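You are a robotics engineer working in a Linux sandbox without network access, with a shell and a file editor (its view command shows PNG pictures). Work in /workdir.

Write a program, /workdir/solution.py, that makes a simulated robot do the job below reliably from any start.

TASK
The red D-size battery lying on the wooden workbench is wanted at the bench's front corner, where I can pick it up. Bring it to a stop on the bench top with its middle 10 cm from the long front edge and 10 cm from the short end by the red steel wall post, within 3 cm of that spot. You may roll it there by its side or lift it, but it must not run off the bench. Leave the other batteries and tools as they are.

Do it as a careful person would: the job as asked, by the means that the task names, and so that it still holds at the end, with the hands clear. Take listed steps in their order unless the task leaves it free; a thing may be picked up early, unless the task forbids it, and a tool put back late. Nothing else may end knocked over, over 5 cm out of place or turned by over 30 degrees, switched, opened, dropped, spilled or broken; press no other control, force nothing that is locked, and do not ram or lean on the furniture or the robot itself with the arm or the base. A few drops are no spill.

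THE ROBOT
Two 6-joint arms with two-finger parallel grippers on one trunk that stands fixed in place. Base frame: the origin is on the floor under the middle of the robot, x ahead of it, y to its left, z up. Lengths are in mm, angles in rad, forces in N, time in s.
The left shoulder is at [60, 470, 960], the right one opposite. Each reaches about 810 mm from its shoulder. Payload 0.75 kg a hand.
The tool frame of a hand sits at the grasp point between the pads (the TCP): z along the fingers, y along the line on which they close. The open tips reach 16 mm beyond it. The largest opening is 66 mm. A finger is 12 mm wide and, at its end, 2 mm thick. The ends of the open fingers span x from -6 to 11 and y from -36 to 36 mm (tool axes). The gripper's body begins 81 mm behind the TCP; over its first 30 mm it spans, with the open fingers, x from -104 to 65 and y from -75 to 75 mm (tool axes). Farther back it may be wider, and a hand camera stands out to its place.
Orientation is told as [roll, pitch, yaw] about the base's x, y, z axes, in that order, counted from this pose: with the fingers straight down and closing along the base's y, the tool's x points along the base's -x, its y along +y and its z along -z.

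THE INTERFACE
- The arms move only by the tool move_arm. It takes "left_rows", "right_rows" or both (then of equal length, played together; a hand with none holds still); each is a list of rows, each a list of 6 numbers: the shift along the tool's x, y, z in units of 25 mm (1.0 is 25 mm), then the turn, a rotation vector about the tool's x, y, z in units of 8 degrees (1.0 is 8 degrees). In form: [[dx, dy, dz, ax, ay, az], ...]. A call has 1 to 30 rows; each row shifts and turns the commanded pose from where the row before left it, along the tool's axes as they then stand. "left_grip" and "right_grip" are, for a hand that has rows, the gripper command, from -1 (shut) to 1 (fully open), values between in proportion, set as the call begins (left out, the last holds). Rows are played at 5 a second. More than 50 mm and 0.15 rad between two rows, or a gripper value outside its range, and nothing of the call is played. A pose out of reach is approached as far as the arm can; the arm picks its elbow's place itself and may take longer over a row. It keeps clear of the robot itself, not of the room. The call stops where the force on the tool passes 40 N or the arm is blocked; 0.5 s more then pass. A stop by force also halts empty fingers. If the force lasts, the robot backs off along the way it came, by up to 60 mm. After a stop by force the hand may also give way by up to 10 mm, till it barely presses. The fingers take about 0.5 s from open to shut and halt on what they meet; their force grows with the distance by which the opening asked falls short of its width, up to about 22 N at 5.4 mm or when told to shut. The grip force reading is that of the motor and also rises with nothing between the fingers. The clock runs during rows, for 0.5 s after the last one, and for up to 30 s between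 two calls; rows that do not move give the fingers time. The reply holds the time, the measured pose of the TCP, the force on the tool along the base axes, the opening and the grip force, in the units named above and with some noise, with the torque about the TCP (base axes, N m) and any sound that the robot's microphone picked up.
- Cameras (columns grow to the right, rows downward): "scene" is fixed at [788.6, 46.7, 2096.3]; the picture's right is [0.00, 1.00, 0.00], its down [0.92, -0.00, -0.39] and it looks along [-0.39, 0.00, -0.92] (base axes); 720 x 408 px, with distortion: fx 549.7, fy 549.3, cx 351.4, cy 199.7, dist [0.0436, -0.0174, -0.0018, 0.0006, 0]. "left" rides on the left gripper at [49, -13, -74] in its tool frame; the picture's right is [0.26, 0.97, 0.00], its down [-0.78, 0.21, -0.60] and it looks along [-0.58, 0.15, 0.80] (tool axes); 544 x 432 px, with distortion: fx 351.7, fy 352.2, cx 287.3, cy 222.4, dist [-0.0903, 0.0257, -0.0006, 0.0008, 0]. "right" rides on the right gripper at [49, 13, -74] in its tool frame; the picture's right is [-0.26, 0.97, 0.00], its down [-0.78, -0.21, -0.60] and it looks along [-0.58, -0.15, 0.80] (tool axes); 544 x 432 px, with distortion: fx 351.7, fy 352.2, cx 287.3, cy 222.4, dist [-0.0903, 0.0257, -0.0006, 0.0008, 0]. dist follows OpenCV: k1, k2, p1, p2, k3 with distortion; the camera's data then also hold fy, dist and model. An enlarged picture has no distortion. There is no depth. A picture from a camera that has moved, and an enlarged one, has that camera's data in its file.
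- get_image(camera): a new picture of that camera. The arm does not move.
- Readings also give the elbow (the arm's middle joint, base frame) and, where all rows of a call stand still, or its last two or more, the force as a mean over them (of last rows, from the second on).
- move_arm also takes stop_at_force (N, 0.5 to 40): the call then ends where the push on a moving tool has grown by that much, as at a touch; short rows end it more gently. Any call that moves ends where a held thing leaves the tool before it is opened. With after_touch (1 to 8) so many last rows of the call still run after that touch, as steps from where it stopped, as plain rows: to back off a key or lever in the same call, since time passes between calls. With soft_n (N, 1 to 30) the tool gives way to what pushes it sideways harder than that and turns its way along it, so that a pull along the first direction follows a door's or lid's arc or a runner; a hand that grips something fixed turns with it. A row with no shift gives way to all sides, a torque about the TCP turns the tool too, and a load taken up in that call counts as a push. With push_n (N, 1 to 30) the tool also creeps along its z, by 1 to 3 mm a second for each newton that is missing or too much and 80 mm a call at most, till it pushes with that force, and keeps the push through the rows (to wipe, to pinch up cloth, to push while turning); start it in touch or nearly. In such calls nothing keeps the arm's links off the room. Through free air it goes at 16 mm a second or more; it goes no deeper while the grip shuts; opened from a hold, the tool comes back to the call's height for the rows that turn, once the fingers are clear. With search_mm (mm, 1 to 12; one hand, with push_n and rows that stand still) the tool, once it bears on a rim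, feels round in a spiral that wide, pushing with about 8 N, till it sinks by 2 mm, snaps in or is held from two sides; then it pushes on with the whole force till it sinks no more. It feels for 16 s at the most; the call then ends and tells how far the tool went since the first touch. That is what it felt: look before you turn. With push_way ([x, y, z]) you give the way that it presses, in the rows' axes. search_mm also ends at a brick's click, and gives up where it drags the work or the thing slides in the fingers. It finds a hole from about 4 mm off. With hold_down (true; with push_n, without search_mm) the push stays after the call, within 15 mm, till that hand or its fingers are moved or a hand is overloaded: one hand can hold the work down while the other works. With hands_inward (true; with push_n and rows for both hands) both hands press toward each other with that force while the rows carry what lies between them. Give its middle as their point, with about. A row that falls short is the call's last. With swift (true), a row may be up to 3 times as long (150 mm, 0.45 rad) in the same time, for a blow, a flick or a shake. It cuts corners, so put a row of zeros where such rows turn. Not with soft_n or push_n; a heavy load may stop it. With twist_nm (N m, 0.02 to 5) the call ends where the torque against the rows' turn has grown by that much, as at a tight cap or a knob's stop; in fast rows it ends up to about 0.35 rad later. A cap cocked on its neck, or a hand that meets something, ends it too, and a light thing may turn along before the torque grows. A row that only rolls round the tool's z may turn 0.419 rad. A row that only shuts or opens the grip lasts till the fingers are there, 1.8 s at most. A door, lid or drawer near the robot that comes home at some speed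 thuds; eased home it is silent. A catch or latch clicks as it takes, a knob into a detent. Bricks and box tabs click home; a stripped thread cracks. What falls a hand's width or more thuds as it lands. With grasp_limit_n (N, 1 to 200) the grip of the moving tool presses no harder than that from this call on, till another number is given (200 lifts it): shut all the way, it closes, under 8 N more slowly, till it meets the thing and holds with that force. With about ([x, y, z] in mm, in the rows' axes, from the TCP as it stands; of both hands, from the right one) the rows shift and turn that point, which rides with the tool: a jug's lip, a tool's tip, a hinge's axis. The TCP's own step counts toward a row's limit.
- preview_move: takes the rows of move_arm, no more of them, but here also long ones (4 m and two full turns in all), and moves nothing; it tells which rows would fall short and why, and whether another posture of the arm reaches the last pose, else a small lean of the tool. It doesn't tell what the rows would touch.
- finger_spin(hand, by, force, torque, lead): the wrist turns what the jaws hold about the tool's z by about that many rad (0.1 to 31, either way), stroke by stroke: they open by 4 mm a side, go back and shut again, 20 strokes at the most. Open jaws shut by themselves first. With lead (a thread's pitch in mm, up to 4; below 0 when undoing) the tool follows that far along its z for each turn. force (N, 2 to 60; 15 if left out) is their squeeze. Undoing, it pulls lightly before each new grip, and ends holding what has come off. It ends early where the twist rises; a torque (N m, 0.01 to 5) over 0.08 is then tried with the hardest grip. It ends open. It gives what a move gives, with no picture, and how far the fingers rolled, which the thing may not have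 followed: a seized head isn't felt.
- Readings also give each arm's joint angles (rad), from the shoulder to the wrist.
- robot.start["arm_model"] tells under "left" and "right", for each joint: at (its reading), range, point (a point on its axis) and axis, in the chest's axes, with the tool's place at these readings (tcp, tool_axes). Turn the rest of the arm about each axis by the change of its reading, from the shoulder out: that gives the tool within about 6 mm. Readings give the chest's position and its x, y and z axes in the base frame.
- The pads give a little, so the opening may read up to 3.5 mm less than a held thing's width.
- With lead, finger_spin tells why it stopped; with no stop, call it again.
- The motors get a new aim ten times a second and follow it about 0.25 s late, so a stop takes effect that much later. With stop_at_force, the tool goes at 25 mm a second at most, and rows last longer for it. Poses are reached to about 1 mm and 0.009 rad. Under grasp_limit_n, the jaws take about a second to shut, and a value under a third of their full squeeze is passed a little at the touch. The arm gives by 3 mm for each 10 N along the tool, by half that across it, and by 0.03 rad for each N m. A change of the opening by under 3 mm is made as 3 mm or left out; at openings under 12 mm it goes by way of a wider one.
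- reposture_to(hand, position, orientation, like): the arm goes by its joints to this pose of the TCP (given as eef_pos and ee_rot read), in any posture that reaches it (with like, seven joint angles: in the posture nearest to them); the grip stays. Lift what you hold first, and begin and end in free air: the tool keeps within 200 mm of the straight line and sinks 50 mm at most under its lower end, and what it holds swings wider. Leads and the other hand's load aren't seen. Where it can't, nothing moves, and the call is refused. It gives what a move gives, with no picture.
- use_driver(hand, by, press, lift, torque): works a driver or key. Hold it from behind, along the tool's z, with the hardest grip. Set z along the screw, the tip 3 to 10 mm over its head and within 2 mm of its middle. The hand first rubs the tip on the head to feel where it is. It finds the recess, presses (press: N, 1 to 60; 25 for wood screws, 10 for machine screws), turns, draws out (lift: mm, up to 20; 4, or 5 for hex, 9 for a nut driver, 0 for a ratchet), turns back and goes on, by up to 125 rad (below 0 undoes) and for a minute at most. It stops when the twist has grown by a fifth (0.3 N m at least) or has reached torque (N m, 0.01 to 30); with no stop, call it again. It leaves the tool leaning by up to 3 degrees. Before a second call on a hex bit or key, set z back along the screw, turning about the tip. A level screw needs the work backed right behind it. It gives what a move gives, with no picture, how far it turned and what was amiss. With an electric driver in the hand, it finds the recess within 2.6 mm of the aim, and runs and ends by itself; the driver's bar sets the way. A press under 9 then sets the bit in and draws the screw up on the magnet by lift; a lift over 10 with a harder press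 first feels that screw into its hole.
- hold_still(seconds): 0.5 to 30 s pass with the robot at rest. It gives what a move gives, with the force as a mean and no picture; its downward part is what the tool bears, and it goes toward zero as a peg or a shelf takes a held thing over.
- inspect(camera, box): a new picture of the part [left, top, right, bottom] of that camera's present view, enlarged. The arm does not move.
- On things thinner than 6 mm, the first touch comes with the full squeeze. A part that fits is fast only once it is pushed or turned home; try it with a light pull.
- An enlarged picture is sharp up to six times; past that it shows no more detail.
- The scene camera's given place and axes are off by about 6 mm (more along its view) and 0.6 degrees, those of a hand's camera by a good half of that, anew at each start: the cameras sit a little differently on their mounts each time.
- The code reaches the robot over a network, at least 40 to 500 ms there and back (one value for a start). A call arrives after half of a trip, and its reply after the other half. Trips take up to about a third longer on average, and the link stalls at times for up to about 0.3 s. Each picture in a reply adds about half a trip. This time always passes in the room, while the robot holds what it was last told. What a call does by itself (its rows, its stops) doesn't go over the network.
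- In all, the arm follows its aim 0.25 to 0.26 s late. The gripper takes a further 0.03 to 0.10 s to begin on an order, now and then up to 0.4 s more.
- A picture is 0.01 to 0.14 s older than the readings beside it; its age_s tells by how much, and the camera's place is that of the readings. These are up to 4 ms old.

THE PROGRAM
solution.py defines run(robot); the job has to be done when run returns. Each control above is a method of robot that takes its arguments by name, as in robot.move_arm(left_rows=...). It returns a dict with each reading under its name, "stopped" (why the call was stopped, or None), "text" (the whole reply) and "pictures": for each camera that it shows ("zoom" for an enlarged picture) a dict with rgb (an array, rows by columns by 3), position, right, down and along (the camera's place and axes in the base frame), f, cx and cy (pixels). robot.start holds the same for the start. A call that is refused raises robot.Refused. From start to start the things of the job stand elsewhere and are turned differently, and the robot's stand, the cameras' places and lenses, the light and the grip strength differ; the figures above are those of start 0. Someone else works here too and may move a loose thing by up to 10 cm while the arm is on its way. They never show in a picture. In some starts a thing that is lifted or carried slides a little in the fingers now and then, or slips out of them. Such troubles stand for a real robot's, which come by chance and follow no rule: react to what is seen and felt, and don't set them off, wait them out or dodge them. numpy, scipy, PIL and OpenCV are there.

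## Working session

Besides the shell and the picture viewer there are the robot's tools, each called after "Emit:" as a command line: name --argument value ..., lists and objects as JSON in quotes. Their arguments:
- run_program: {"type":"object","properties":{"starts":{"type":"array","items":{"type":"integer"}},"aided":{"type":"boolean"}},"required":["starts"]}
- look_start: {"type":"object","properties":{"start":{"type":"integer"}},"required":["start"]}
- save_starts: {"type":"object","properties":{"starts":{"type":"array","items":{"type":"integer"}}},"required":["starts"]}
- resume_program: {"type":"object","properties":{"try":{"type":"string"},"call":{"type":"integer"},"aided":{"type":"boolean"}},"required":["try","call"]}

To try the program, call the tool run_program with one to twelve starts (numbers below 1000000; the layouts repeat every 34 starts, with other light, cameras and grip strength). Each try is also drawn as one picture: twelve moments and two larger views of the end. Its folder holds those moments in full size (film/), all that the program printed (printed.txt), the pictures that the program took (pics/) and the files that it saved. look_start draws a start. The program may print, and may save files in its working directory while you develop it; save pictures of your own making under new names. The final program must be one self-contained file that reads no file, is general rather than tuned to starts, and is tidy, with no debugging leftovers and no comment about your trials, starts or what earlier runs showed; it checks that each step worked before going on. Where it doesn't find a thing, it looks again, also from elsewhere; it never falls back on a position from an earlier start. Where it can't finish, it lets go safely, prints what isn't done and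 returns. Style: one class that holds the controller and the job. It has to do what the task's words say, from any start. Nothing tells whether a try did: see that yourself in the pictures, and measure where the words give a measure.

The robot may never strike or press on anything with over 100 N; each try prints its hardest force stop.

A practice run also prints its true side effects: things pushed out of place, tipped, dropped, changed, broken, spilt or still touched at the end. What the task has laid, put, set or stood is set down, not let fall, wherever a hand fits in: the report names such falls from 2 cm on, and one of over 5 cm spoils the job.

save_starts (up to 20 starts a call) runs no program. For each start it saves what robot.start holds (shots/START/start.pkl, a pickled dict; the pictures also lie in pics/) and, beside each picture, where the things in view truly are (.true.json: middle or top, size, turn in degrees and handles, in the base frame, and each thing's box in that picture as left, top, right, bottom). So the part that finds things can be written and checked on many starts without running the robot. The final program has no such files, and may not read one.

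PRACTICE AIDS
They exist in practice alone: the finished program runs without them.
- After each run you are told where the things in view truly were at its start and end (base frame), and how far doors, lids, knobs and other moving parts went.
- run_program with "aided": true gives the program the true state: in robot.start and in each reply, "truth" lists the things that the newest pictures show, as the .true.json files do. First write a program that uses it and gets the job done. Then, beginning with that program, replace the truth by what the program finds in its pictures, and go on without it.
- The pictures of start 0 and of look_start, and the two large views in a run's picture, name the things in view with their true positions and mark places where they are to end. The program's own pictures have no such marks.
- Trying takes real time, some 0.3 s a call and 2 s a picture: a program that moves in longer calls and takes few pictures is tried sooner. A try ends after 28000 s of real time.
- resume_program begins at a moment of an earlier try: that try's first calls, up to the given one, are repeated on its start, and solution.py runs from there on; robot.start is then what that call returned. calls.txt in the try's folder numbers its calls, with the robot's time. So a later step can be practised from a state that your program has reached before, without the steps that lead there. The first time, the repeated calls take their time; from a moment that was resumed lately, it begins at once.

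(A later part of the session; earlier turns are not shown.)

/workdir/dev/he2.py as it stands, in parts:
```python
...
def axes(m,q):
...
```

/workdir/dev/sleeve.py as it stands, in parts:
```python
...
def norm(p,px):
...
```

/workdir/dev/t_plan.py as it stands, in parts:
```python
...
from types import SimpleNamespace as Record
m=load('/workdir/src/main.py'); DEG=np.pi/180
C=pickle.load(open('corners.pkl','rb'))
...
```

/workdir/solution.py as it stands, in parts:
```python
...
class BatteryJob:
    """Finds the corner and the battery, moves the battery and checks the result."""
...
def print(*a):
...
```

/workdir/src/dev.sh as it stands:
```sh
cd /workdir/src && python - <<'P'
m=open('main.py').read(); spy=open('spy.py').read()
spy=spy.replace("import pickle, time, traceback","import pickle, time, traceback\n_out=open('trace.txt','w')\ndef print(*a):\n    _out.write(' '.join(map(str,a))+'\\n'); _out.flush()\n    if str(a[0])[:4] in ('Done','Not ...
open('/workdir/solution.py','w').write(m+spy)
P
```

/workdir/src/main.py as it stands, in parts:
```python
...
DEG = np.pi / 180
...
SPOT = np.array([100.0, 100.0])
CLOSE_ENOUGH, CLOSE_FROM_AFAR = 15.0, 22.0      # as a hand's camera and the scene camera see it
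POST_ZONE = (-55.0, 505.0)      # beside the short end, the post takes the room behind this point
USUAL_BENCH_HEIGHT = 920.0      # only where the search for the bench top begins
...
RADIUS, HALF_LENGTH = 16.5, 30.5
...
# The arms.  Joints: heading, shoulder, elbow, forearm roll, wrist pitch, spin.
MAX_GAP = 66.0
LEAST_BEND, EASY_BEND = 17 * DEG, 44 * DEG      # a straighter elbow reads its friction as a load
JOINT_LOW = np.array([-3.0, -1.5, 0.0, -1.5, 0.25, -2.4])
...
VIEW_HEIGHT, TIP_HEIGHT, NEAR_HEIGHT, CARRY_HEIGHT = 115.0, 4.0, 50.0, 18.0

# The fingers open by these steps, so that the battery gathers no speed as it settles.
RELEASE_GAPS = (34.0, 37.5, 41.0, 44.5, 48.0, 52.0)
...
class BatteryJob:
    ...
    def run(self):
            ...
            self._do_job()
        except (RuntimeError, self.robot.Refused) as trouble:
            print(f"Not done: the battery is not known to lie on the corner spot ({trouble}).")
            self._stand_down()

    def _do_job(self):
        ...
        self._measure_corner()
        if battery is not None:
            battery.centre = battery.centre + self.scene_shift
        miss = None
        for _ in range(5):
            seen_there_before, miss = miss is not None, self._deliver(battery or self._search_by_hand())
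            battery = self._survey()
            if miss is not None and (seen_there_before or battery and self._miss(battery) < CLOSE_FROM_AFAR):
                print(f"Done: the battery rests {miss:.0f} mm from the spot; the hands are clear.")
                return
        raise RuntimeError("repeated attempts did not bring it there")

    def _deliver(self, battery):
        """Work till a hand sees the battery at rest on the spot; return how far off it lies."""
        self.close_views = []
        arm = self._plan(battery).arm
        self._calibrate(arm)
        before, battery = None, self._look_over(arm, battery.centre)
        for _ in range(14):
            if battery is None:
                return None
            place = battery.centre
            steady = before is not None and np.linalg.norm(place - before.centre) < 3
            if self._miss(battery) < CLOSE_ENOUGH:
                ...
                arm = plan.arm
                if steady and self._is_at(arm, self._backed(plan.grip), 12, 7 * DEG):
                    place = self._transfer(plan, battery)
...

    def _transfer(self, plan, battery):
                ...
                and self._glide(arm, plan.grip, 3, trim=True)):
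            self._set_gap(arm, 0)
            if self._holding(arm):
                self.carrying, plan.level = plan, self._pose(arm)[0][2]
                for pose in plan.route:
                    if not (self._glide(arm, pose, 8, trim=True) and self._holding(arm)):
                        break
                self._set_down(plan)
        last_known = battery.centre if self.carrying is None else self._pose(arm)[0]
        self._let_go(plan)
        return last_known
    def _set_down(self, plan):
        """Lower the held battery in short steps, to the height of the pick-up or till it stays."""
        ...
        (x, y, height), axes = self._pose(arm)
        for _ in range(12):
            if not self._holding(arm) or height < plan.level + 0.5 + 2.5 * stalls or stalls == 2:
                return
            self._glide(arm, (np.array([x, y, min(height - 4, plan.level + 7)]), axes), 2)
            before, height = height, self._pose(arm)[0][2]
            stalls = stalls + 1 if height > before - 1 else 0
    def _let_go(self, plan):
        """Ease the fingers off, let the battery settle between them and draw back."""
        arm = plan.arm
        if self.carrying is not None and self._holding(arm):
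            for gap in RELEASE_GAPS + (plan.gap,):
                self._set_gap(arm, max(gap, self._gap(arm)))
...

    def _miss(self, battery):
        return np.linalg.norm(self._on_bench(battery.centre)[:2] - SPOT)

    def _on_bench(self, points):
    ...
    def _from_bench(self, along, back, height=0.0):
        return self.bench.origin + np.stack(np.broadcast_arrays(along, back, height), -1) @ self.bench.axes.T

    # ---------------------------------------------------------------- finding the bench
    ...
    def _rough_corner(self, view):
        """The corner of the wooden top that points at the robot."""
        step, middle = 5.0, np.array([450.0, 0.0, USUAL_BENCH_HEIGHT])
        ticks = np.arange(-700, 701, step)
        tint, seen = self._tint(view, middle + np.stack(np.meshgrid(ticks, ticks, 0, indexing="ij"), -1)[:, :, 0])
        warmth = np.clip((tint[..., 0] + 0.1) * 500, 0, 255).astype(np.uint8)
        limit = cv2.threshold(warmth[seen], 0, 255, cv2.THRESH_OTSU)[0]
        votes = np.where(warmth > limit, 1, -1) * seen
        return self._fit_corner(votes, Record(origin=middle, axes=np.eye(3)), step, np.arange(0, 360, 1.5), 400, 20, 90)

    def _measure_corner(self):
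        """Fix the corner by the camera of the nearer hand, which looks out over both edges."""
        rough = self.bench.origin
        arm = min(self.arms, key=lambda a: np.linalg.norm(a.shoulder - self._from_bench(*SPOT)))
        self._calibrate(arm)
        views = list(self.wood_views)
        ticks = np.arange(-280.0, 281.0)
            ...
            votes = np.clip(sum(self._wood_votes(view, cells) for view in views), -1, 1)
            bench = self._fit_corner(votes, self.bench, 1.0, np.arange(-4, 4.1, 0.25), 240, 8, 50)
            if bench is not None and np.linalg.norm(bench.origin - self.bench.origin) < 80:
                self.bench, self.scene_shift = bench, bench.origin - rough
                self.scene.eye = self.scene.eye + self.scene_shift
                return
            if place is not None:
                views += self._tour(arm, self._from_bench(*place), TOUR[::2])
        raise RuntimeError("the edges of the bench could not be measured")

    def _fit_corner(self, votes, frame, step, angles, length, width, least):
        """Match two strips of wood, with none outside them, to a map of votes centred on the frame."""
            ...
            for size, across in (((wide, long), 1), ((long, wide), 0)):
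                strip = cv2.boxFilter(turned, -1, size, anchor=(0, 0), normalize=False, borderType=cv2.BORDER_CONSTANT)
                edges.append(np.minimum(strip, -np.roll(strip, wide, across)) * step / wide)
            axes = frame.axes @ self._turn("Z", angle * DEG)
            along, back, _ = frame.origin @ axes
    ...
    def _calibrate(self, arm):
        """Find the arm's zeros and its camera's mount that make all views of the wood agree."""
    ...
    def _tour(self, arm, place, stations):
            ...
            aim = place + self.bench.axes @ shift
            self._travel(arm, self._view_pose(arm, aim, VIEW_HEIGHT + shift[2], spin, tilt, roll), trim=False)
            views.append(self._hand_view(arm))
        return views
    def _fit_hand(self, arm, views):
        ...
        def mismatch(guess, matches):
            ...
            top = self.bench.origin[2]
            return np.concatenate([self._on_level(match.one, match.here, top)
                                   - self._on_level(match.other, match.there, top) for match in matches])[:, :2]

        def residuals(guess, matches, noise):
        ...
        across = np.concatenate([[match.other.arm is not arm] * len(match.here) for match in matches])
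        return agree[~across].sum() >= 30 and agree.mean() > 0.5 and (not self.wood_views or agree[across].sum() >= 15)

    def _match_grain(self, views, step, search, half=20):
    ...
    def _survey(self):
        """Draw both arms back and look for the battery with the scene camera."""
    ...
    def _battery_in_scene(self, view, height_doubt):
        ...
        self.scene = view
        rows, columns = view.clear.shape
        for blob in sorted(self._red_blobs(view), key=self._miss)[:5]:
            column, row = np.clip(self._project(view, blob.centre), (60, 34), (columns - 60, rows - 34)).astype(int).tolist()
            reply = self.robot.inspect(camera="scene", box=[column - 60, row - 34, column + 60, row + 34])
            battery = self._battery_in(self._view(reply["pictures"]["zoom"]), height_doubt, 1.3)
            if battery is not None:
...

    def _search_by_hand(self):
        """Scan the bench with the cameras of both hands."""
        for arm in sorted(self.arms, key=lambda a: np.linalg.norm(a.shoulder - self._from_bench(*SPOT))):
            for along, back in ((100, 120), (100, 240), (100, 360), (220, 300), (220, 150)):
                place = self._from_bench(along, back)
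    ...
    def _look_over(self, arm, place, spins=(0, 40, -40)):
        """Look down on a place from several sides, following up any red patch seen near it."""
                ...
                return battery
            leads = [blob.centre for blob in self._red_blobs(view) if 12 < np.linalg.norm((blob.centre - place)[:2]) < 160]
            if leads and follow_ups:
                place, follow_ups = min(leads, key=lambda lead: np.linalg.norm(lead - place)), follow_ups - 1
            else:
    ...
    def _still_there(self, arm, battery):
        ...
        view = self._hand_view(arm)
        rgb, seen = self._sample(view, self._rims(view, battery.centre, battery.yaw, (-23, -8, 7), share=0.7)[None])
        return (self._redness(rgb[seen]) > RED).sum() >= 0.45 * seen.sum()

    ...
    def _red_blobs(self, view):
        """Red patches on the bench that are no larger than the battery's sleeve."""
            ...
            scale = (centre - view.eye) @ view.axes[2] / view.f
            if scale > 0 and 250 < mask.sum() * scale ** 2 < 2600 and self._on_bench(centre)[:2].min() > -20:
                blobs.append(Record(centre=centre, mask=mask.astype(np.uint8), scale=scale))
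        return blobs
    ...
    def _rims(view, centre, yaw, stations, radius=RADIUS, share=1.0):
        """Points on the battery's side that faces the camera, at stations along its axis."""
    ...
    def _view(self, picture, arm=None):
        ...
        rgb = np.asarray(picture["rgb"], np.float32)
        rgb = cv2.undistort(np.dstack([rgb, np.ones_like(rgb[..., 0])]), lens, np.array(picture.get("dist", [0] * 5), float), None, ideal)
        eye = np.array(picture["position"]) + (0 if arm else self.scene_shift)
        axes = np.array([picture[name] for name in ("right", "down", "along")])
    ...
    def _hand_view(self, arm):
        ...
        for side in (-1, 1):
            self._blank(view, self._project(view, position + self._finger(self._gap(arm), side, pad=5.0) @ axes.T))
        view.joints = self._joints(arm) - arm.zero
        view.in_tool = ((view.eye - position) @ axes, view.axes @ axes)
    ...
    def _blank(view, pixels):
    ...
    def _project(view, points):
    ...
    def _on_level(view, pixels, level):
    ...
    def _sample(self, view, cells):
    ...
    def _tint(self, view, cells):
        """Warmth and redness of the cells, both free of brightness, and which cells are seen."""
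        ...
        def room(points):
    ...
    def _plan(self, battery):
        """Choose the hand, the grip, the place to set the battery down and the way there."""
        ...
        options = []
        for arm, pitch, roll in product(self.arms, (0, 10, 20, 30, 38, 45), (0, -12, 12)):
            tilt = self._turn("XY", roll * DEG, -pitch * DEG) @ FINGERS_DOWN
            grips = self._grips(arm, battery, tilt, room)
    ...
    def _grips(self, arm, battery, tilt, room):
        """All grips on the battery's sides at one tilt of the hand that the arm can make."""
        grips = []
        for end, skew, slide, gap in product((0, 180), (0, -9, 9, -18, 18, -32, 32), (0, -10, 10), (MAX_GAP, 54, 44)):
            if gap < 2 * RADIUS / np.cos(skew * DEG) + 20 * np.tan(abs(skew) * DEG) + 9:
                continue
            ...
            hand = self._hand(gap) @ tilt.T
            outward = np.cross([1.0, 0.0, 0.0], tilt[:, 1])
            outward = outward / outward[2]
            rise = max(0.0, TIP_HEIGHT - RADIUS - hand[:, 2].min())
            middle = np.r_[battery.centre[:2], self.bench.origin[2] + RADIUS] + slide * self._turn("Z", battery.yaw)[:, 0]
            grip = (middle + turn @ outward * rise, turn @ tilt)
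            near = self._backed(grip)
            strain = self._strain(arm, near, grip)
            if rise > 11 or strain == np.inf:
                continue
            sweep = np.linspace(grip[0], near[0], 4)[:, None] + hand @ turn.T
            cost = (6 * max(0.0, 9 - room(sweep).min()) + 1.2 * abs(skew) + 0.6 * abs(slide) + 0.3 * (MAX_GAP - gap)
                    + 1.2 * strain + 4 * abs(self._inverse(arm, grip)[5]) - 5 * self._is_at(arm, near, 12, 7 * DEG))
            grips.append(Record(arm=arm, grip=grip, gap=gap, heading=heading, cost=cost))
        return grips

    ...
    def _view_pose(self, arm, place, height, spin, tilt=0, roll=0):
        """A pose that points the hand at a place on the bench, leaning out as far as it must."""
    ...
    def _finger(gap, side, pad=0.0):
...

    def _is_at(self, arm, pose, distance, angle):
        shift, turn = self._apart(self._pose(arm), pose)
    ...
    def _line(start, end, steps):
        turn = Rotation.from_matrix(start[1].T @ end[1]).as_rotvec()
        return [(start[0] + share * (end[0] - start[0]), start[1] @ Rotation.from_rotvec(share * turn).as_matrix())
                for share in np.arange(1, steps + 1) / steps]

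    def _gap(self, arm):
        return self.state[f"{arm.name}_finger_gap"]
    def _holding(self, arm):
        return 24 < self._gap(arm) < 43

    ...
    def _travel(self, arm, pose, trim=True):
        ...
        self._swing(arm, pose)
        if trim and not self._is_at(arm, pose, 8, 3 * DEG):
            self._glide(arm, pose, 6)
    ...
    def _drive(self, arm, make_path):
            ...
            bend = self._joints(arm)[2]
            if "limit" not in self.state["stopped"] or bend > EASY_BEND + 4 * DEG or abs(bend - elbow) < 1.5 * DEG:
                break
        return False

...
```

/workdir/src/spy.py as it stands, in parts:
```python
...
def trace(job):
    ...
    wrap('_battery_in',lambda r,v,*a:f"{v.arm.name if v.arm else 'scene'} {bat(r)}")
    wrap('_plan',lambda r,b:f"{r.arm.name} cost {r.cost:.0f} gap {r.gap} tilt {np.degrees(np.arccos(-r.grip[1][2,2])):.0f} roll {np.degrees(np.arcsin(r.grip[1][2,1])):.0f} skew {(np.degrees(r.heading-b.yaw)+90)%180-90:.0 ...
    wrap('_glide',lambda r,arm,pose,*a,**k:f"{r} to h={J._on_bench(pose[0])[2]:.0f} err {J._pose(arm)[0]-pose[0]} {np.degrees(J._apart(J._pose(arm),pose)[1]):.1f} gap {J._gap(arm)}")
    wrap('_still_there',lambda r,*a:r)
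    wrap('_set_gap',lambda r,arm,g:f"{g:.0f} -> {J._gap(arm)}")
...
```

```bash
cd /workdir && python - <<'P'
s=open('src/main.py').read()
def rep(a,b):
    global s
    assert s.count(a)==1,(s.count(a),a)
    s=s.replace(a,b)

rep('''        except (RuntimeError, self.robot.Refused) as trouble:
            print(f"Not done''','''        except (RuntimeError, ValueError, self.robot.Refused) as trouble:
            print(f"Not done''')

rep('''        if battery is not None:
            battery.centre = battery.centre + self.scene_shift
        miss = None
        for _ in range(5):
            seen_there_before, miss = miss is not None, self._deliver(battery or self._search_by_hand())
            battery = self._survey()
            if miss is not None and (seen_there_before or battery and self._miss(battery) < CLOSE_FROM_AFAR):
                print(f"Done: the battery rests {miss:.0f} mm from the spot; the hands are clear.")
                return
''','''        miss = None
        for _ in range(5):
            second_sighting = miss is not None
            miss = self._deliver(battery or self._search_by_hand())
            battery = self._survey()
            confirmed = battery is not None and self._miss(battery) < CLOSE_FROM_AFAR
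            if miss is not None and (confirmed or second_sighting):
                print(f"Done: the battery rests {miss:.0f} mm from the spot; the hands are clear.")
                return
''')

rep('''    def _deliver(self, battery):
        """Work till a hand sees the battery at rest on the spot; return how far off it lies."""
        self.close_views = []
        arm = self._plan(battery).arm
        self._calibrate(arm)
        before, battery = None, self._look_over(arm, battery.centre)
        for _ in range(14):
''','''    def _deliver(self, sighting):
        """Work till a hand sees the battery at rest on the spot; return how far off it lies, or None."""
        self.close_views = []
        arm = self._plan(sighting).arm
        self._calibrate(arm)
        before, battery = None, self._look_over(arm, sighting.centre)
        if battery is not None:
            self._align_scene(battery.centre - sighting.centre)
        for _ in range(14):
''')

rep('''            self._set_gap(arm, 0)
            if self._holding(arm):
                self.carrying, plan.level = plan, self._pose(arm)[0][2]
                for pose in plan.route:
                    if not (self._glide(arm, pose, 8, trim=True) and self._holding(arm)):
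                        break
                self._set_down(plan)
        last_known = battery.centre if self.carrying is None else self._pose(arm)[0]
''','''            self._set_gap(arm, 0)
            self.carrying, plan.level = plan, self._pose(arm)[0][2]
            for pose in plan.route:
                if not (self._holding(arm) and self._glide(arm, pose, 8, trim=True)):
                    break
            self._set_down(plan)
        last_known = battery.centre if self.carrying is None else self._pose(arm)[0]
''')

rep('''        for _ in range(12):
            if not self._holding(arm) or height < plan.level + 0.5 + 2.5 * stalls or stalls == 2:
                return
            self._glide(arm, (np.array([x, y, min(height - 4, plan.level + 7)]), axes), 2)
''','''        for _ in range(14):
            if not self._holding(arm) or height < plan.level + 0.5 + 2.5 * stalls or stalls == 2:
                return
            self._glide(arm, (np.array([x, y, min(height - 4, plan.level + CARRY_HEIGHT)]), axes), 2)
''')

rep('''        """Ease the fingers off, let the battery settle between them and draw back."""
        arm = plan.arm
        if self.carrying is not None and self._holding(arm):
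''','''        """Ease the fingers off whatever they hold, let it settle between them and draw back."""
        arm = plan.arm
        if self.carrying is not None and self._gap(arm) > EMPTY_GAP:
''')
rep('MAX_GAP = 66.0\n','MAX_GAP, EMPTY_GAP, HOLDING_GAPS = 66.0, 4.0, (24.0, 43.0)\n')
rep('return 24 < self._gap(arm) < 43','return HOLDING_GAPS[0] < self._gap(arm) < HOLDING_GAPS[1]')

rep('''        rough = self.bench.origin
        arm = min(self.arms, key=lambda a: np.linalg.norm(a.shoulder - self._from_bench(*SPOT)))
        self._calibrate(arm)
''','''        arm = self._arms_by_nearness()[0]
        self._calibrate(arm)
''')
rep('''< 80:
                self.bench, self.scene_shift = bench, bench.origin - rough
                self.scene.eye = self.scene.eye + self.scene_shift
                return
''','''< 110:
                self.bench = bench
                return
''')
rep('''        for arm in sorted(self.arms, key=lambda a: np.linalg.norm(a.shoulder - self._from_bench(*SPOT))):
''','''        for arm in self._arms_by_nearness():
''')
rep('''    def _miss(self, battery):
''','''    def _arms_by_nearness(self):
        return sorted(self.arms, key=lambda arm: np.linalg.norm(arm.shoulder - self._from_bench(*SPOT)))

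    def _miss(self, battery):
''')
rep('''    def _search_by_hand(self):
''','''    def _align_scene(self, shift):
        """Correct the scene camera by a hand's view of the battery, unless that has clearly moved."""
        shift = np.r_[shift[:2], 0.0]
        if np.linalg.norm(shift) < SCENE_DOUBT:
            self.scene_shift = self.scene_shift + shift
            self.scene.eye = self.scene.eye + shift

    def _search_by_hand(self):
''')
rep('''POST_ZONE =''','''SCENE_DOUBT = 42.0              # how far the scene camera may misplace a thing
POST_ZONE =''')

# long lines
rep('''        return self.bench.origin + np.stack(np.broadcast_arrays(along, back, height), -1) @ self.bench.axes.T
''','''        local = np.stack(np.broadcast_arrays(along, back, height), -1)
        return self.bench.origin + local @ self.bench.axes.T
''')
rep('''        step, middle = 5.0, np.array([450.0, 0.0, USUAL_BENCH_HEIGHT])
        ticks = np.arange(-700, 701, step)
        tint, seen = self._tint(view, middle + np.stack(np.meshgrid(ticks, ticks, 0, indexing="ij"), -1)[:, :, 0])
''','''        frame = Record(origin=np.array([450.0, 0.0, USUAL_BENCH_HEIGHT]), axes=np.eye(3))
        ticks = np.arange(-700, 701, 5.0)
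        cells = frame.origin + np.stack(np.broadcast_arrays(ticks[:, None], ticks[None, :], 0.0), -1)
        tint, seen = self._tint(view, cells)
''')
rep('''        return self._fit_corner(votes, Record(origin=middle, axes=np.eye(3)), step, np.arange(0, 360, 1.5), 400, 20, 90)
''','''        return self._fit_corner(votes, frame, np.arange(0, 360, 1.5), step=5.0, length=400, width=20, least=90)
''')
rep('''            bench = self._fit_corner(votes, self.bench, 1.0, np.arange(-4, 4.1, 0.25), 240, 8, 50)
''','''            angles = np.arange(-4, 4.1, 0.25)
            bench = self._fit_corner(votes, self.bench, angles, step=1.0, length=240, width=8, least=50)
''')
rep('def _fit_corner(self, votes, frame, step, angles, length, width, least):','def _fit_corner(self, votes, frame, angles, step, length, width, least):')
rep('''                strip = cv2.boxFilter(turned, -1, size, anchor=(0, 0), normalize=False, borderType=cv2.BORDER_CONSTANT)
''','''                strip = cv2.boxFilter(turned, -1, size, anchor=(0, 0), normalize=False,
                                      borderType=cv2.BORDER_CONSTANT)
''')
rep('''            self._travel(arm, self._view_pose(arm, aim, VIEW_HEIGHT + shift[2], spin, tilt, roll), trim=False)
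''','''            pose = self._view_pose(arm, aim, VIEW_HEIGHT + shift[2], spin, tilt, roll)
            self._travel(arm, pose, trim=False)
''')
rep('''        return agree[~across].sum() >= 30 and agree.mean() > 0.5 and (not self.wood_views or agree[across].sum() >= 15)
''','''        tied_to_other_hand = not self.wood_views or agree[across].sum() >= 15
        return agree[~across].sum() >= 30 and agree.mean() > 0.5 and tied_to_other_hand
''')
rep('''            column, row = np.clip(self._project(view, blob.centre), (60, 34), (columns - 60, rows - 34)).astype(int).tolist()
            reply = self.robot.inspect(camera="scene", box=[column - 60, row - 34, column + 60, row + 34])
''','''            middle = np.clip(self._project(view, blob.centre), half, size - half).astype(int)
            reply = self.robot.inspect(camera="scene", box=np.r_[middle - half, middle + half].tolist())
''')
rep('''        rows, columns = view.clear.shape
''','''        size, half = np.array(view.clear.shape[::-1]), np.array([60, 34])
''')
rep('''            leads = [blob.centre for blob in self._red_blobs(view) if 12 < np.linalg.norm((blob.centre - place)[:2]) < 160]
''','''            leads = [blob.centre for blob in self._red_blobs(view)
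                     if 12 < np.linalg.norm((blob.centre - place)[:2]) < 160]
''')
rep('''        rgb, seen = self._sample(view, self._rims(view, battery.centre, battery.yaw, (-23, -8, 7), share=0.7)[None])
''','''        sleeve = self._rims(view, battery.centre, battery.yaw, (-23, -8, 7), share=0.7)
        rgb, seen = self._sample(view, sleeve[None])
''')
rep('''            if scale > 0 and 250 < mask.sum() * scale ** 2 < 2600 and self._on_bench(centre)[:2].min() > -20:
''','''            on_bench = scale > 0 and self._on_bench(centre)[:2].min() > -20
            if on_bench and 250 < mask.sum() * scale ** 2 < 2600:
''')
rep('''        rgb = cv2.undistort(np.dstack([rgb, np.ones_like(rgb[..., 0])]), lens, np.array(picture.get("dist", [0] * 5), float), None, ideal)
''','''        distortion = np.array(picture.get("dist", [0] * 5), float)
        rgb = cv2.undistort(np.dstack([rgb, np.ones_like(rgb[..., 0])]), lens, distortion, None, ideal)
''')
rep('''            self._blank(view, self._project(view, position + self._finger(self._gap(arm), side, pad=5.0) @ axes.T))
''','''            finger = position + self._finger(self._gap(arm), side, pad=5.0) @ axes.T
            self._blank(view, self._project(view, finger))
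''')
rep('''        for end, skew, slide, gap in product((0, 180), (0, -9, 9, -18, 18, -32, 32), (0, -10, 10), (MAX_GAP, 54, 44)):
''','''        for end, skew, slide, gap in product((0, 180), GRIP_SKEWS, GRIP_SLIDES, GRIP_GAPS):
''')
rep('''        for arm, pitch, roll in product(self.arms, (0, 10, 20, 30, 38, 45), (0, -12, 12)):
''','''        for arm, pitch, roll in product(self.arms, GRIP_PITCHES, GRIP_ROLLS):
''')
rep('''# The fingers open by these steps''','''# Grips to choose from: the hand's lean along and across the battery and its turn against it, in
# degrees, its offset along the battery and the opening with which it comes down.
GRIP_PITCHES, GRIP_ROLLS, GRIP_SKEWS = (0, 10, 20, 30, 38, 45), (0, -12, 12), (0, -9, 9, -18, 18, -32, 32)
GRIP_SLIDES, GRIP_GAPS = (0, -10, 10), (MAX_GAP, 54, 44)

# The fingers open by these steps''')
rep('''            middle = np.r_[battery.centre[:2], self.bench.origin[2] + RADIUS] + slide * self._turn("Z", battery.yaw)[:, 0]
            grip = (middle + turn @ outward * rise, turn @ tilt)
''','''            grip = (middle + slide * axis + turn @ outward * rise, turn @ tilt)
''')
rep('''        grips = []
        for end,''','''        middle = np.r_[battery.centre[:2], self.bench.origin[2] + RADIUS]
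        axis = self._turn("Z", battery.yaw)[:, 0]
        outward = np.cross([1.0, 0.0, 0.0], tilt[:, 1])
        outward = outward / outward[2]
        grips = []
        for end,''')
rep('''            outward = np.cross([1.0, 0.0, 0.0], tilt[:, 1])
            outward = outward / outward[2]
            rise''','''            rise''')
rep('''            cost = (6 * max(0.0, 9 - room(sweep).min()) + 1.2 * abs(skew) + 0.6 * abs(slide) + 0.3 * (MAX_GAP - gap)
                    + 1.2 * strain + 4 * abs(self._inverse(arm, grip)[5]) - 5 * self._is_at(arm, near, 12, 7 * DEG))
''','''            cost = (6 * max(0.0, 9 - room(sweep).min()) + 1.2 * abs(skew) + 0.6 * abs(slide)
                    + 0.3 * (MAX_GAP - gap) + 1.2 * strain + 4 * abs(self._inverse(arm, grip)[5])
                    - 5 * self._is_near(arm, near))
''')
rep('self._is_at(arm, self._backed(plan.grip), 12, 7 * DEG)','self._is_near(arm, self._backed(plan.grip))')
rep('''    def _is_at(self, arm, pose, distance, angle):''','''    def _is_near(self, arm, pose, distance=12.0, angle=7 * DEG):''')
rep('not self._is_at(arm, pose, 8, 3 * DEG)','not self._is_near(arm, pose, 8, 3 * DEG)')
rep('''        return [(start[0] + share * (end[0] - start[0]), start[1] @ Rotation.from_rotvec(share * turn).as_matrix())
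                for share in np.arange(1, steps + 1) / steps]
''','''        return [(start[0] + share * (end[0] - start[0]),
                 start[1] @ Rotation.from_rotvec(share * turn).as_matrix())
                for share in np.arange(1, steps + 1) / steps]
''')
rep('''            if "limit" not in self.state["stopped"] or bend > EASY_BEND + 4 * DEG or abs(bend - elbow) < 1.5 * DEG:
                break
''','''            by_friction = bend < EASY_BEND + 4 * DEG and abs(bend - elbow) > 1.5 * DEG
            if not (by_friction and "limit" in self.state["stopped"]):
                break
''')
open('src/main.py','w').write(s)
P
awk 'length>110 {print FILENAME":"FNR": "length}' src/main.py; grep -n "_is_at\|scene_shift" src/main.py src/spy.py dev/t_plan.py; python -m pyflakes src/main.py 2>&1 | head
```

```text
src/main.py:219: 111
src/main.py:302: 112
src/main.py:70:        self.scene_shift = np.zeros(3)  # from where the scene camera sees things to where they are
src/main.py:394:            self.scene_shift = self.scene_shift + shift
src/main.py:522:        eye = np.array(picture["position"]) + (0 if arm else self.scene_shift)
src/spy.py:31:    wrap('_measure_corner',lambda r:f"{J.bench.origin} {ang()} shift {J.scene_shift} goal {J._from_bench(*SPOT)}")
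python3.13: No module named pyflakes
```

```bash
cd /workdir && python - <<'P'
s=open('src/main.py').read()
def rep(a,b):
    global s
    assert s.count(a)==1,(s.count(a),a)
    s=s.replace(a,b)
rep('''        return self._fit_corner(votes, frame, np.arange(0, 360, 1.5), step=5.0, length=400, width=20, least=90)
''','''        angles = np.arange(0, 360, 1.5)
        return self._fit_corner(votes, frame, angles, step=5.0, length=400, width=20, least=90)
''')
rep('''            return np.concatenate([self._on_level(match.one, match.here, top)
                                   - self._on_level(match.other, match.there, top) for match in matches])[:, :2]
''','''            gaps = [self._on_level(match.one, match.here, top) - self._on_level(match.other, match.there, top)
                    for match in matches]
            return np.concatenate(gaps)[:, :2]
''')
open('src/main.py','w').write(s)
s=open('src/spy.py').read()
s=s.replace(" shift {J.scene_shift} goal"," goal").replace("np.arccos(-r.grip[1][2,2])","np.arccos(min(1,-r.grip[1][2,2]))")
s=s.replace("    wrap('_still_there'","    wrap('_align_scene',lambda r,d:f'{d} -> {J.scene_shift}')\n    wrap('_still_there'")
open('src/spy.py','w').write(s)
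P
awk 'length>110 {print FILENAME":"FNR": "length}' src/main.py; sh src/dev.sh; echo "GRIP_SKEWS=(32,-32)" >> solution.py
```

```text
(no output)
```

Emit:
run_program --starts '[2,7]' --aided true

```text
start 2: the program ran to its end; ended at 115 s after 58 calls; force stops 0; side effects: none; picture: runs/018_start2/film.png
truly, at the start (base frame, mm): d-size battery middle [409.0, 265.0, 946.0], turned 63.0 degrees; battery tester minus contact middle [431.0, 353.0, 957.0], slid to -0.0 (shut 0.0, open 8.0); battery tester middle [470.0, 375.0, 948.0], turned 0.0 degrees; d-size battery middle [370.0, 551.0, 950.0], turned 0.0 degrees; battery tester test button middle [522.0, 405.0, 967.0], slid to -0.0 (shut 0.0, open 4.0); d-size battery middle [370.0, 606.0, 950.0], turned 0.0 degrees; battery tray middle [408.0, 583.0, 937.0], turned -90.0 degrees; d-size battery middle [445.0, 606.0, 950.0], turned 0.0 degrees; left nail middle [660.0, 520.0, 1001.0], slid to 0.0 (shut 0.0, open 26.0); flat battery tub middle [410.0, 740.0, 955.0], turned -90.0 degrees; nailing block middle [730.0, 520.0, 962.0], turned 0.0 degrees
truly, at the end (base frame, mm): d-size battery middle [368.0, 195.0, 946.0], turned 94.0 degrees; battery tester minus contact middle [431.0, 353.0, 957.0], slid to -0.0 (shut 0.0, open 8.0); d-size battery middle [370.0, 551.0, 950.0], turned 0.0 degrees; battery tester middle [470.0, 375.0, 948.0], turned 0.0 degrees; d-size battery middle [370.0, 606.0, 950.0], turned 0.0 degrees; battery tester test button middle [522.0, 405.0, 967.0], slid to -0.0 (shut 0.0, open 4.0); battery tray middle [408.0, 583.0, 937.0], turned -90.0 degrees; d-size battery middle [445.0, 606.0, 950.0], turned 0.0 degrees
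truly, parts that move: battery tester minus contact slides from 0 (shut) to 8 (open) mm: -0 at the start, -0 to -0 on the way, -0 at the end; battery tester test button slides from 0 (shut) to 4 (open) mm: -0 at the start, -0 to -0 on the way, -0 at the end; left nail slides from 0 (shut) to 26 (open) mm: 0 at the start, 0 to 0 on the way, 0 at the end
Done: the battery rests 8 mm from the spot; the hands are clear.

start 7: the program ran to its end; ended at 118 s after 59 calls; force stops 0; side effects: none; picture: runs/018_start7/film.png
truly, at the start (base frame, mm): d-size battery middle [470.0, -21.0, 946.0], turned 91.0 degrees; battery tester minus contact middle [554.0, 15.0, 957.0], slid to -0.0 (shut 0.0, open 8.0); battery tester middle [597.0, 3.0, 948.0], turned -45.0 degrees; d-size battery middle [651.0, 197.0, 950.0], turned -45.0 degrees; battery tester test button middle [655.0, -13.0, 967.0], slid to -0.0 (shut 0.0, open 4.0)
truly, at the end (base frame, mm): d-size battery middle [406.0, -52.0, 946.0], turned 60.0 degrees; main bench top top [1167.0, -389.0, 930.0], turned -135.0 degrees
truly, parts that move: battery tester minus contact slides from 0 (shut) to 8 (open) mm: -0 at the start, -0 to -0 on the way, -0 at the end; battery tester test button slides from 0 (shut) to 4 (open) mm: -0 at the start, -0 to -0 on the way, -0 at the end; left nail slides from 0 (shut) to 26 (open) mm: 0 at the start, 0 to 0 on the way, 0 at the end; middle nail slides from 0 (shut) to 26 (open) mm: 0 at the start, 0 to 0 on the way, 0 at the end
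Done: the battery rests 1 mm from the spot; the hands are clear.
```

```bash
cd /workdir && python dev/score.py 018; for s in 2 7; do cat runs/018_start$s/trace.txt | cut -c1-200; done
```

```text
018_start2 yaw 0.0 from [139. 165.] 63 to  [98. 95.] MISS 5 grips 1 ['lT'] calls 59 stops 0 | Done: the battery rests 8 mm from the spot; the hands are cl
018_start7 yaw -45.0 from [127. 168.] 136 to  [104. 100.] MISS 4 grips 1 ['rT'] calls 60 stops 0 | Done: the battery rests 1 mm from the spot; the hands are cl
[  4     4s cpu 0.2] _battery_in scene [409.8 263.5 951.9] uv [137.3 166.   31.9] yaw 63 fit 0.19 white 323 truth (array([409., 265., 946.]), 63.0)
[  4     4s cpu 0.6] _find_bench [270.2  95.5 935.4] 0.0 {'scene': array([0.2, 0.2], dtype=float32)}
[ 25    62s cpu 0.7] _match_grain 793 across 0
[ 25    62s cpu 2.1] _fit_hand left True zero [ 0.  -0.2 -0.1 -2.9 -1.1 -1.4] mount [-5.5  1.6 -2.8] [-0.  -0.1  0. ] shoulder [0. 0. 0.] level 931.3
[ 25    62s cpu 2.9] _measure_corner [269.8  97.  931.3] -1.25 goal [371.9 194.8 931.3]
[ 25    62s cpu 0.4] _plan left cost 42 gap 66.0 tilt 0 roll 0 skew 32 grip [409.8 263.5 951.3] q [-30.6  23.1  84.5  -0.   72.4  54.4] place [100. 100.  20.] via [118.2 134.8  38. ]
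[ 27    71s cpu 0.2] _battery_in left [410.  257.7 948.5] uv [136.6 163.7  17.2] yaw 62 fit 0.31 white 336 truth (array([409., 265., 946.]), 63.0)
[ 27    71s cpu 0.0] _align_scene [ 0.2 -5.8 -3.4] -> [ 0.2 -5.8  0. ]
[ 27    71s cpu 0.4] _plan left cost 42 gap 66.0 tilt 0 roll 0 skew 32 grip [410.  257.7 951.3] q [-31.2  23.7  83.7  -0.   72.7  55.1] place [100. 100.  20.] via [118.3 131.8  38. ]
[ 29    76s cpu 0.2] _battery_in left [410.2 257.9 948.6] uv [136.9 163.9  17.3] yaw 62 fit 0.29 white 323 truth (array([409., 265., 946.]), 63.0)
[ 29    76s cpu 0.3] _plan left cost 37 gap 66.0 tilt 0 roll 0 skew 32 grip [410.2 257.9 951.3] q [-31.2  23.7  83.6  -0.   72.7  55. ] place [100. 100.  20.] via [118.4 131.9  38. ]
[ 29    76s cpu 0.0] _set_gap 66 -> 66.1
[ 30    78s cpu 0.0] _glide True to h=58 err [-0.1  0.2 -0.5] 0.2 gap 66.1
[ 31    78s cpu 0.0] _still_there True
[ 32    80s cpu 0.0] _glide True to h=30 err [ 0.  -1.   0.4] 0.3 gap 66.1
[ 33    81s cpu 0.0] _glide True to h=20 err [-0.3 -0.6  0.6] 0.2 gap 66.1
[ 34    83s cpu 0.0] _set_gap 0 -> 30.1
[ 35    84s cpu 0.0] _glide True to h=38 err [-0.2  0.2 -4.1] 0.6 gap 30.1
[ 36    86s cpu 0.0] _glide True to h=38 err [0.7 1.2 2.1] 0.1 gap 30.1
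[ 37    88s cpu 0.0] _glide True to h=38 err [-0.8 -1.7  1.6] 0.6 gap 30.1
[ 38    89s cpu 0.0] _glide True to h=36 err [-0.4  0.2  1.2] 0.0 gap 30.1
[ 39    90s cpu 0.0] _glide True to h=33 err [-0.3  0.7 -0.3] 0.1 gap 30.1
[ 40    92s cpu 0.0] _glide True to h=28 err [ 0.4 -0.1 -0.1] 0.1 gap 30.1
[ 41    93s cpu 0.0] _glide True to h=24 err [-0.3  0.6  0.1] 0.1 gap 30.1
[ 42    94s cpu 0.0] _glide True to h=20 err [ 0.8 -0.1 -0.5] 0.0 gap 30.1
[ 43    96s cpu 0.0] _glide True to h=16 err [ 1.  -0.1  1.7] 0.2 gap 30.1
[ 44    97s cpu 0.0] _set_gap 34 -> 33.9
[ 45    98s cpu 0.0] _set_gap 38 -> 37.1
[ 46    98s cpu 0.0] _set_gap 41 -> 40.9
[ 47    99s cpu 0.0] _set_gap 44 -> 44.1
[ 48   100s cpu 0.0] _set_gap 48 -> 47.9
[ 49   101s cpu 0.0] _set_gap 52 -> 52.1
[ 50   102s cpu 0.0] _set_gap 66 -> 65.5
[ 52   106s cpu 0.0] _glide True to h=66 err [-0.4 -0.7 -1.2] 0.4 gap 66.1
[ 52   106s cpu 0.0] _set_gap 66 -> 66.1
[ 53   106s cpu 0.2] _battery_in left [367.8 188.  947.8] uv [96.  93.1 16.4] yaw 93 fit 0.23 white 278 truth (array([368., 195., 946.]), 94.0)
[ 55   108s cpu 0.2] _battery_in left [367.7 188.1 947.8] uv [95.9 93.2 16.4] yaw 93 fit 0.23 white 284 truth (array([368., 195., 946.]), 94.0)
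[ 58   115s cpu 0.2] _battery_in scene [369.9 188.8 947.8] uv [98.1 94.  16.5] yaw 94 fit 0.16 white 325 truth (array([368., 195., 946.]), 94.0)
Done: the battery rests 8 mm from the spot; the hands are clear.
[  5    14s cpu 0.2] _battery_in scene [469.1 -20.2 955. ] uv [125.3 171.7  35. ] yaw 91 fit 0.21 white 343 truth (array([470., -21., 946.]), 91.0)
[  5    14s cpu 0.5] _find_bench [263.4 -50.  938.5] -45.0 {'scene': array([0.2, 0.2], dtype=float32)}
[ 25    63s cpu 0.6] _match_grain 684 across 0
[ 25    63s cpu 1.9] _fit_hand right True zero [ 0.  -0.  -0.2 -2.8 -0.3  0.1] mount [-1.7 -0.9  3. ] [ 0.4 -0.4  0. ] shoulder [0. 0. 0.] level 931.6
[ 25    63s cpu 2.8] _measure_corner [273.2 -56.5 931.6] -46.0 goal [414.6 -59.  931.6]
[ 25    63s cpu 0.4] _plan right cost 47 gap 66.0 tilt 30 roll 0 skew -32 grip [469.1 -20.2 954.9] q [ 45.5  44.5  55.    8.5  51.4 -17. ] place [100.  100.   23.4] via [105.  133.1  41.4]
[ 27    72s cpu 0.2] _battery_in right [477.7 -29.1 947.6] uv [122.4 166.1  16. ] yaw 90 fit 0.27 white 396 truth (array([470., -21., 946.]), 91.0)
[ 27    72s cpu 0.0] _align_scene [ 8.6 -8.9 -7.4] -> [ 8.6 -8.9  0. ]
[ 27    72s cpu 0.3] _plan right cost 47 gap 66.0 tilt 30 roll 0 skew -32 grip [477.7 -29.1 954.9] q [ 44.3  44.4  55.2   9.   51.4 -17.9] place [100.  100.   23.4] via [111.2 133.1  41.4]
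[ 29    76s cpu 0.2] _battery_in right [477.8 -29.5 948.2] uv [122.7 165.9  16.6] yaw 90 fit 0.20 white 341 truth (array([470., -21., 946.]), 91.0)
[ 29    76s cpu 0.3] _plan right cost 42 gap 66.0 tilt 30 roll 0 skew -32 grip [477.8 -29.5 954.9] q [ 44.3  44.3  55.4   8.5  51.2 -16.9] place [100.  100.   23.4] via [111.4 133.   41.4]
[ 29    76s cpu 0.0] _set_gap 66 -> 66.0
[ 30    78s cpu 0.0] _glide True to h=61 err [ 0.3 -0.3 -1. ] 0.2 gap 66.0
[ 31    78s cpu 0.0] _still_there True
[ 32    80s cpu 0.0] _glide True to h=33 err [ 0.3 -0.4 -0.7] 0.2 gap 66.0
[ 33    82s cpu 0.0] _glide True to h=23 err [ 0.4 -0.  -0.4] 0.1 gap 66.0
[ 34    84s cpu 0.0] _set_gap 0 -> 32.2
[ 37    87s cpu 0.0] _glide True to h=41 err [ 0.6  0.4 -1.5] 0.2 gap 32.2
[ 38    89s cpu 0.0] _glide True to h=41 err [-0.1 -0.4  2.2] 0.4 gap 32.2
[ 39    91s cpu 0.0] _glide True to h=41 err [-0.2  0.1 -0. ] 0.2 gap 32.2
[ 40    92s cpu 0.0] _glide True to h=37 err [-1.   0.6  0.1] 0.5 gap 32.2
[ 41    93s cpu 0.0] _glide True to h=33 err [ 0.1 -0.2  0.4] 0.2 gap 32.2
[ 42    95s cpu 0.0] _glide True to h=30 err [-0.1 -0.1  1.7] 0.3 gap 32.2
[ 43    96s cpu 0.0] _glide True to h=28 err [-0.3  0.2 -0.5] 0.4 gap 32.2
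[ 44    98s cpu 0.0] _glide True to h=23 err [ 0.9 -0.1 -0.4] 0.3 gap 32.2
[ 45    99s cpu 0.0] _set_gap 34 -> 34.2
[ 46   100s cpu 0.0] _set_gap 38 -> 37.2
[ 47   101s cpu 0.0] _set_gap 41 -> 41.2
[ 48   102s cpu 0.0] _set_gap 44 -> 44.2
[ 49   103s cpu 0.0] _set_gap 48 -> 48.2
[ 50   104s cpu 0.0] _set_gap 52 -> 52.2
[ 51   105s cpu 0.0] _set_gap 66 -> 66.0
[ 53   109s cpu 0.0] _glide True to h=71 err [0.6 0.1 4.3] 0.5 gap 66.0
[ 53   109s cpu 0.0] _set_gap 66 -> 66.0
[ 54   109s cpu 0.2] _battery_in right [413.6 -59.9 947.5] uv [100.   98.7  15.9] yaw 59 fit 0.20 white 347 truth (array([406., -52., 946.]), 60.0)
[ 56   112s cpu 0.2] _battery_in right [413.5 -60.  947.5] uv [100.   98.6  15.9] yaw 59 fit 0.20 white 333 truth (array([406., -52., 946.]), 60.0)
[ 59   118s cpu 0.2] _battery_in scene [414.4 -60.5 948.1] uv [101.   98.8  16.5] yaw 59 fit 0.15 white 357 truth (array([406., -52., 946.]), 60.0)
Done: the battery rests 1 mm from the spot; the hands are clear.
```

```bash
cd /workdir && sh src/dev.sh; cat >> solution.py <<'P'
GRIP_ROLLS=(12,-12)
_orig=BatteryJob._battery_in_scene
def _first_blind(self,view,height_doubt):
    self.scene=view
    return None if height_doubt>1 else _orig(self,view,height_doubt)
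BatteryJob._battery_in_scene=_first_blind
P
```

```text
(no output)
```

Emit:
run_program --starts '[9,20,33]' --aided true

```text
start 9: the program ran to its end; ended at 132 s after 61 calls; force stops 0; side effects: none; picture: runs/019_start9/film.png
truly, at the start (base frame, mm): d-size battery middle [345.0, 308.0, 946.0], turned -144.0 degrees; battery tester minus contact middle [432.0, 448.0, 957.0], slid to -0.0 (shut 0.0, open 8.0); battery tester middle [471.0, 470.0, 948.0], turned 0.0 degrees; battery tester test button middle [523.0, 500.0, 967.0], slid to -0.0 (shut 0.0, open 4.0); d-size battery middle [371.0, 646.0, 950.0], turned 0.0 degrees
truly, at the end (base frame, mm): d-size battery middle [323.0, 204.0, 946.0], turned -143.0 degrees; battery tester minus contact middle [432.0, 448.0, 957.0], slid to -0.0 (shut 0.0, open 8.0); battery tester middle [471.0, 470.0, 948.0], turned 0.0 degrees; battery tester test button middle [523.0, 500.0, 967.0], slid to -0.0 (shut 0.0, open 4.0); d-size battery middle [371.0, 646.0, 950.0], turned 0.0 degrees
truly, parts that move: battery tester minus contact slides from 0 (shut) to 8 (open) mm: -0 at the start, -0 to -0 on the way, -0 at the end; battery tester test button slides from 0 (shut) to 4 (open) mm: -0 at the start, -0 to -0 on the way, -0 at the end; left nail slides from 0 (shut) to 26 (open) mm: 0 at the start, 0 to 0 on the way, 0 at the end; middle nail slides from 0 (shut) to 26 (open) mm: 0 at the start, 0 to 0 on the way, 0 at the end
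Done: the battery rests 1 mm from the spot; the hands are clear.

start 20: the program ran to its end; ended at 92 s after 28 calls; force stops 0; side effects: none; picture: runs/019_start20/film.png
truly, at the start (base frame, mm): d-size battery middle [525.0, -8.0, 946.0], turned 45.0 degrees; battery tester minus contact middle [611.0, 23.0, 957.0], slid to -0.0 (shut 0.0, open 8.0); battery tester middle [653.0, 11.0, 948.0], turned -45.0 degrees
truly, at the end (base frame, mm): d-size battery middle [525.0, -8.0, 946.0], turned 45.0 degrees
truly, parts that move: battery tester minus contact slides from 0 (shut) to 8 (open) mm: -0 at the start, -0 to -0 on the way, -0 at the end; battery tester test button slides from 0 (shut) to 4 (open) mm: -0 at the start, -0 to -0 on the way, -0 at the end; left nail slides from 0 (shut) to 26 (open) mm: 0 at the start, 0 to 0 on the way, 0 at the end
Not done: the battery is not known to lie on the corner spot (neither hand can reach it).

start 33: the program ran to its end; ended at 330 s after 159 calls; force stops 0; side effects: none; picture: runs/019_start33/film.png
truly, at the start (base frame, mm): d-size battery middle [508.0, 91.0, 946.0], turned -94.0 degrees; battery tester minus contact middle [549.0, 10.0, 957.0], slid to -0.0 (shut 0.0, open 8.0); battery tester middle [592.0, -2.0, 948.0], turned -45.0 degrees; battery tester test button middle [650.0, -18.0, 967.0], slid to -0.0 (shut 0.0, open 4.0)
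truly, at the end (base frame, mm): d-size battery middle [373.0, -85.0, 946.0], turned -143.0 degrees
truly, parts that move: battery tester minus contact slides from 0 (shut) to 8 (open) mm: -0 at the start, -0 to -0 on the way, -0 at the end; battery tester test button slides from 0 (shut) to 4 (open) mm: -0 at the start, -0 to -0 on the way, -0 at the end; left nail slides from 0 (shut) to 26 (open) mm: 0 at the start, 0 to 0 on the way, 0 at the end; middle nail slides from 0 (shut) to 26 (open) mm: 0 at the start, 0 to 0 on the way, 0 at the end
Done: the battery rests 2 mm from the spot; the hands are clear.
```

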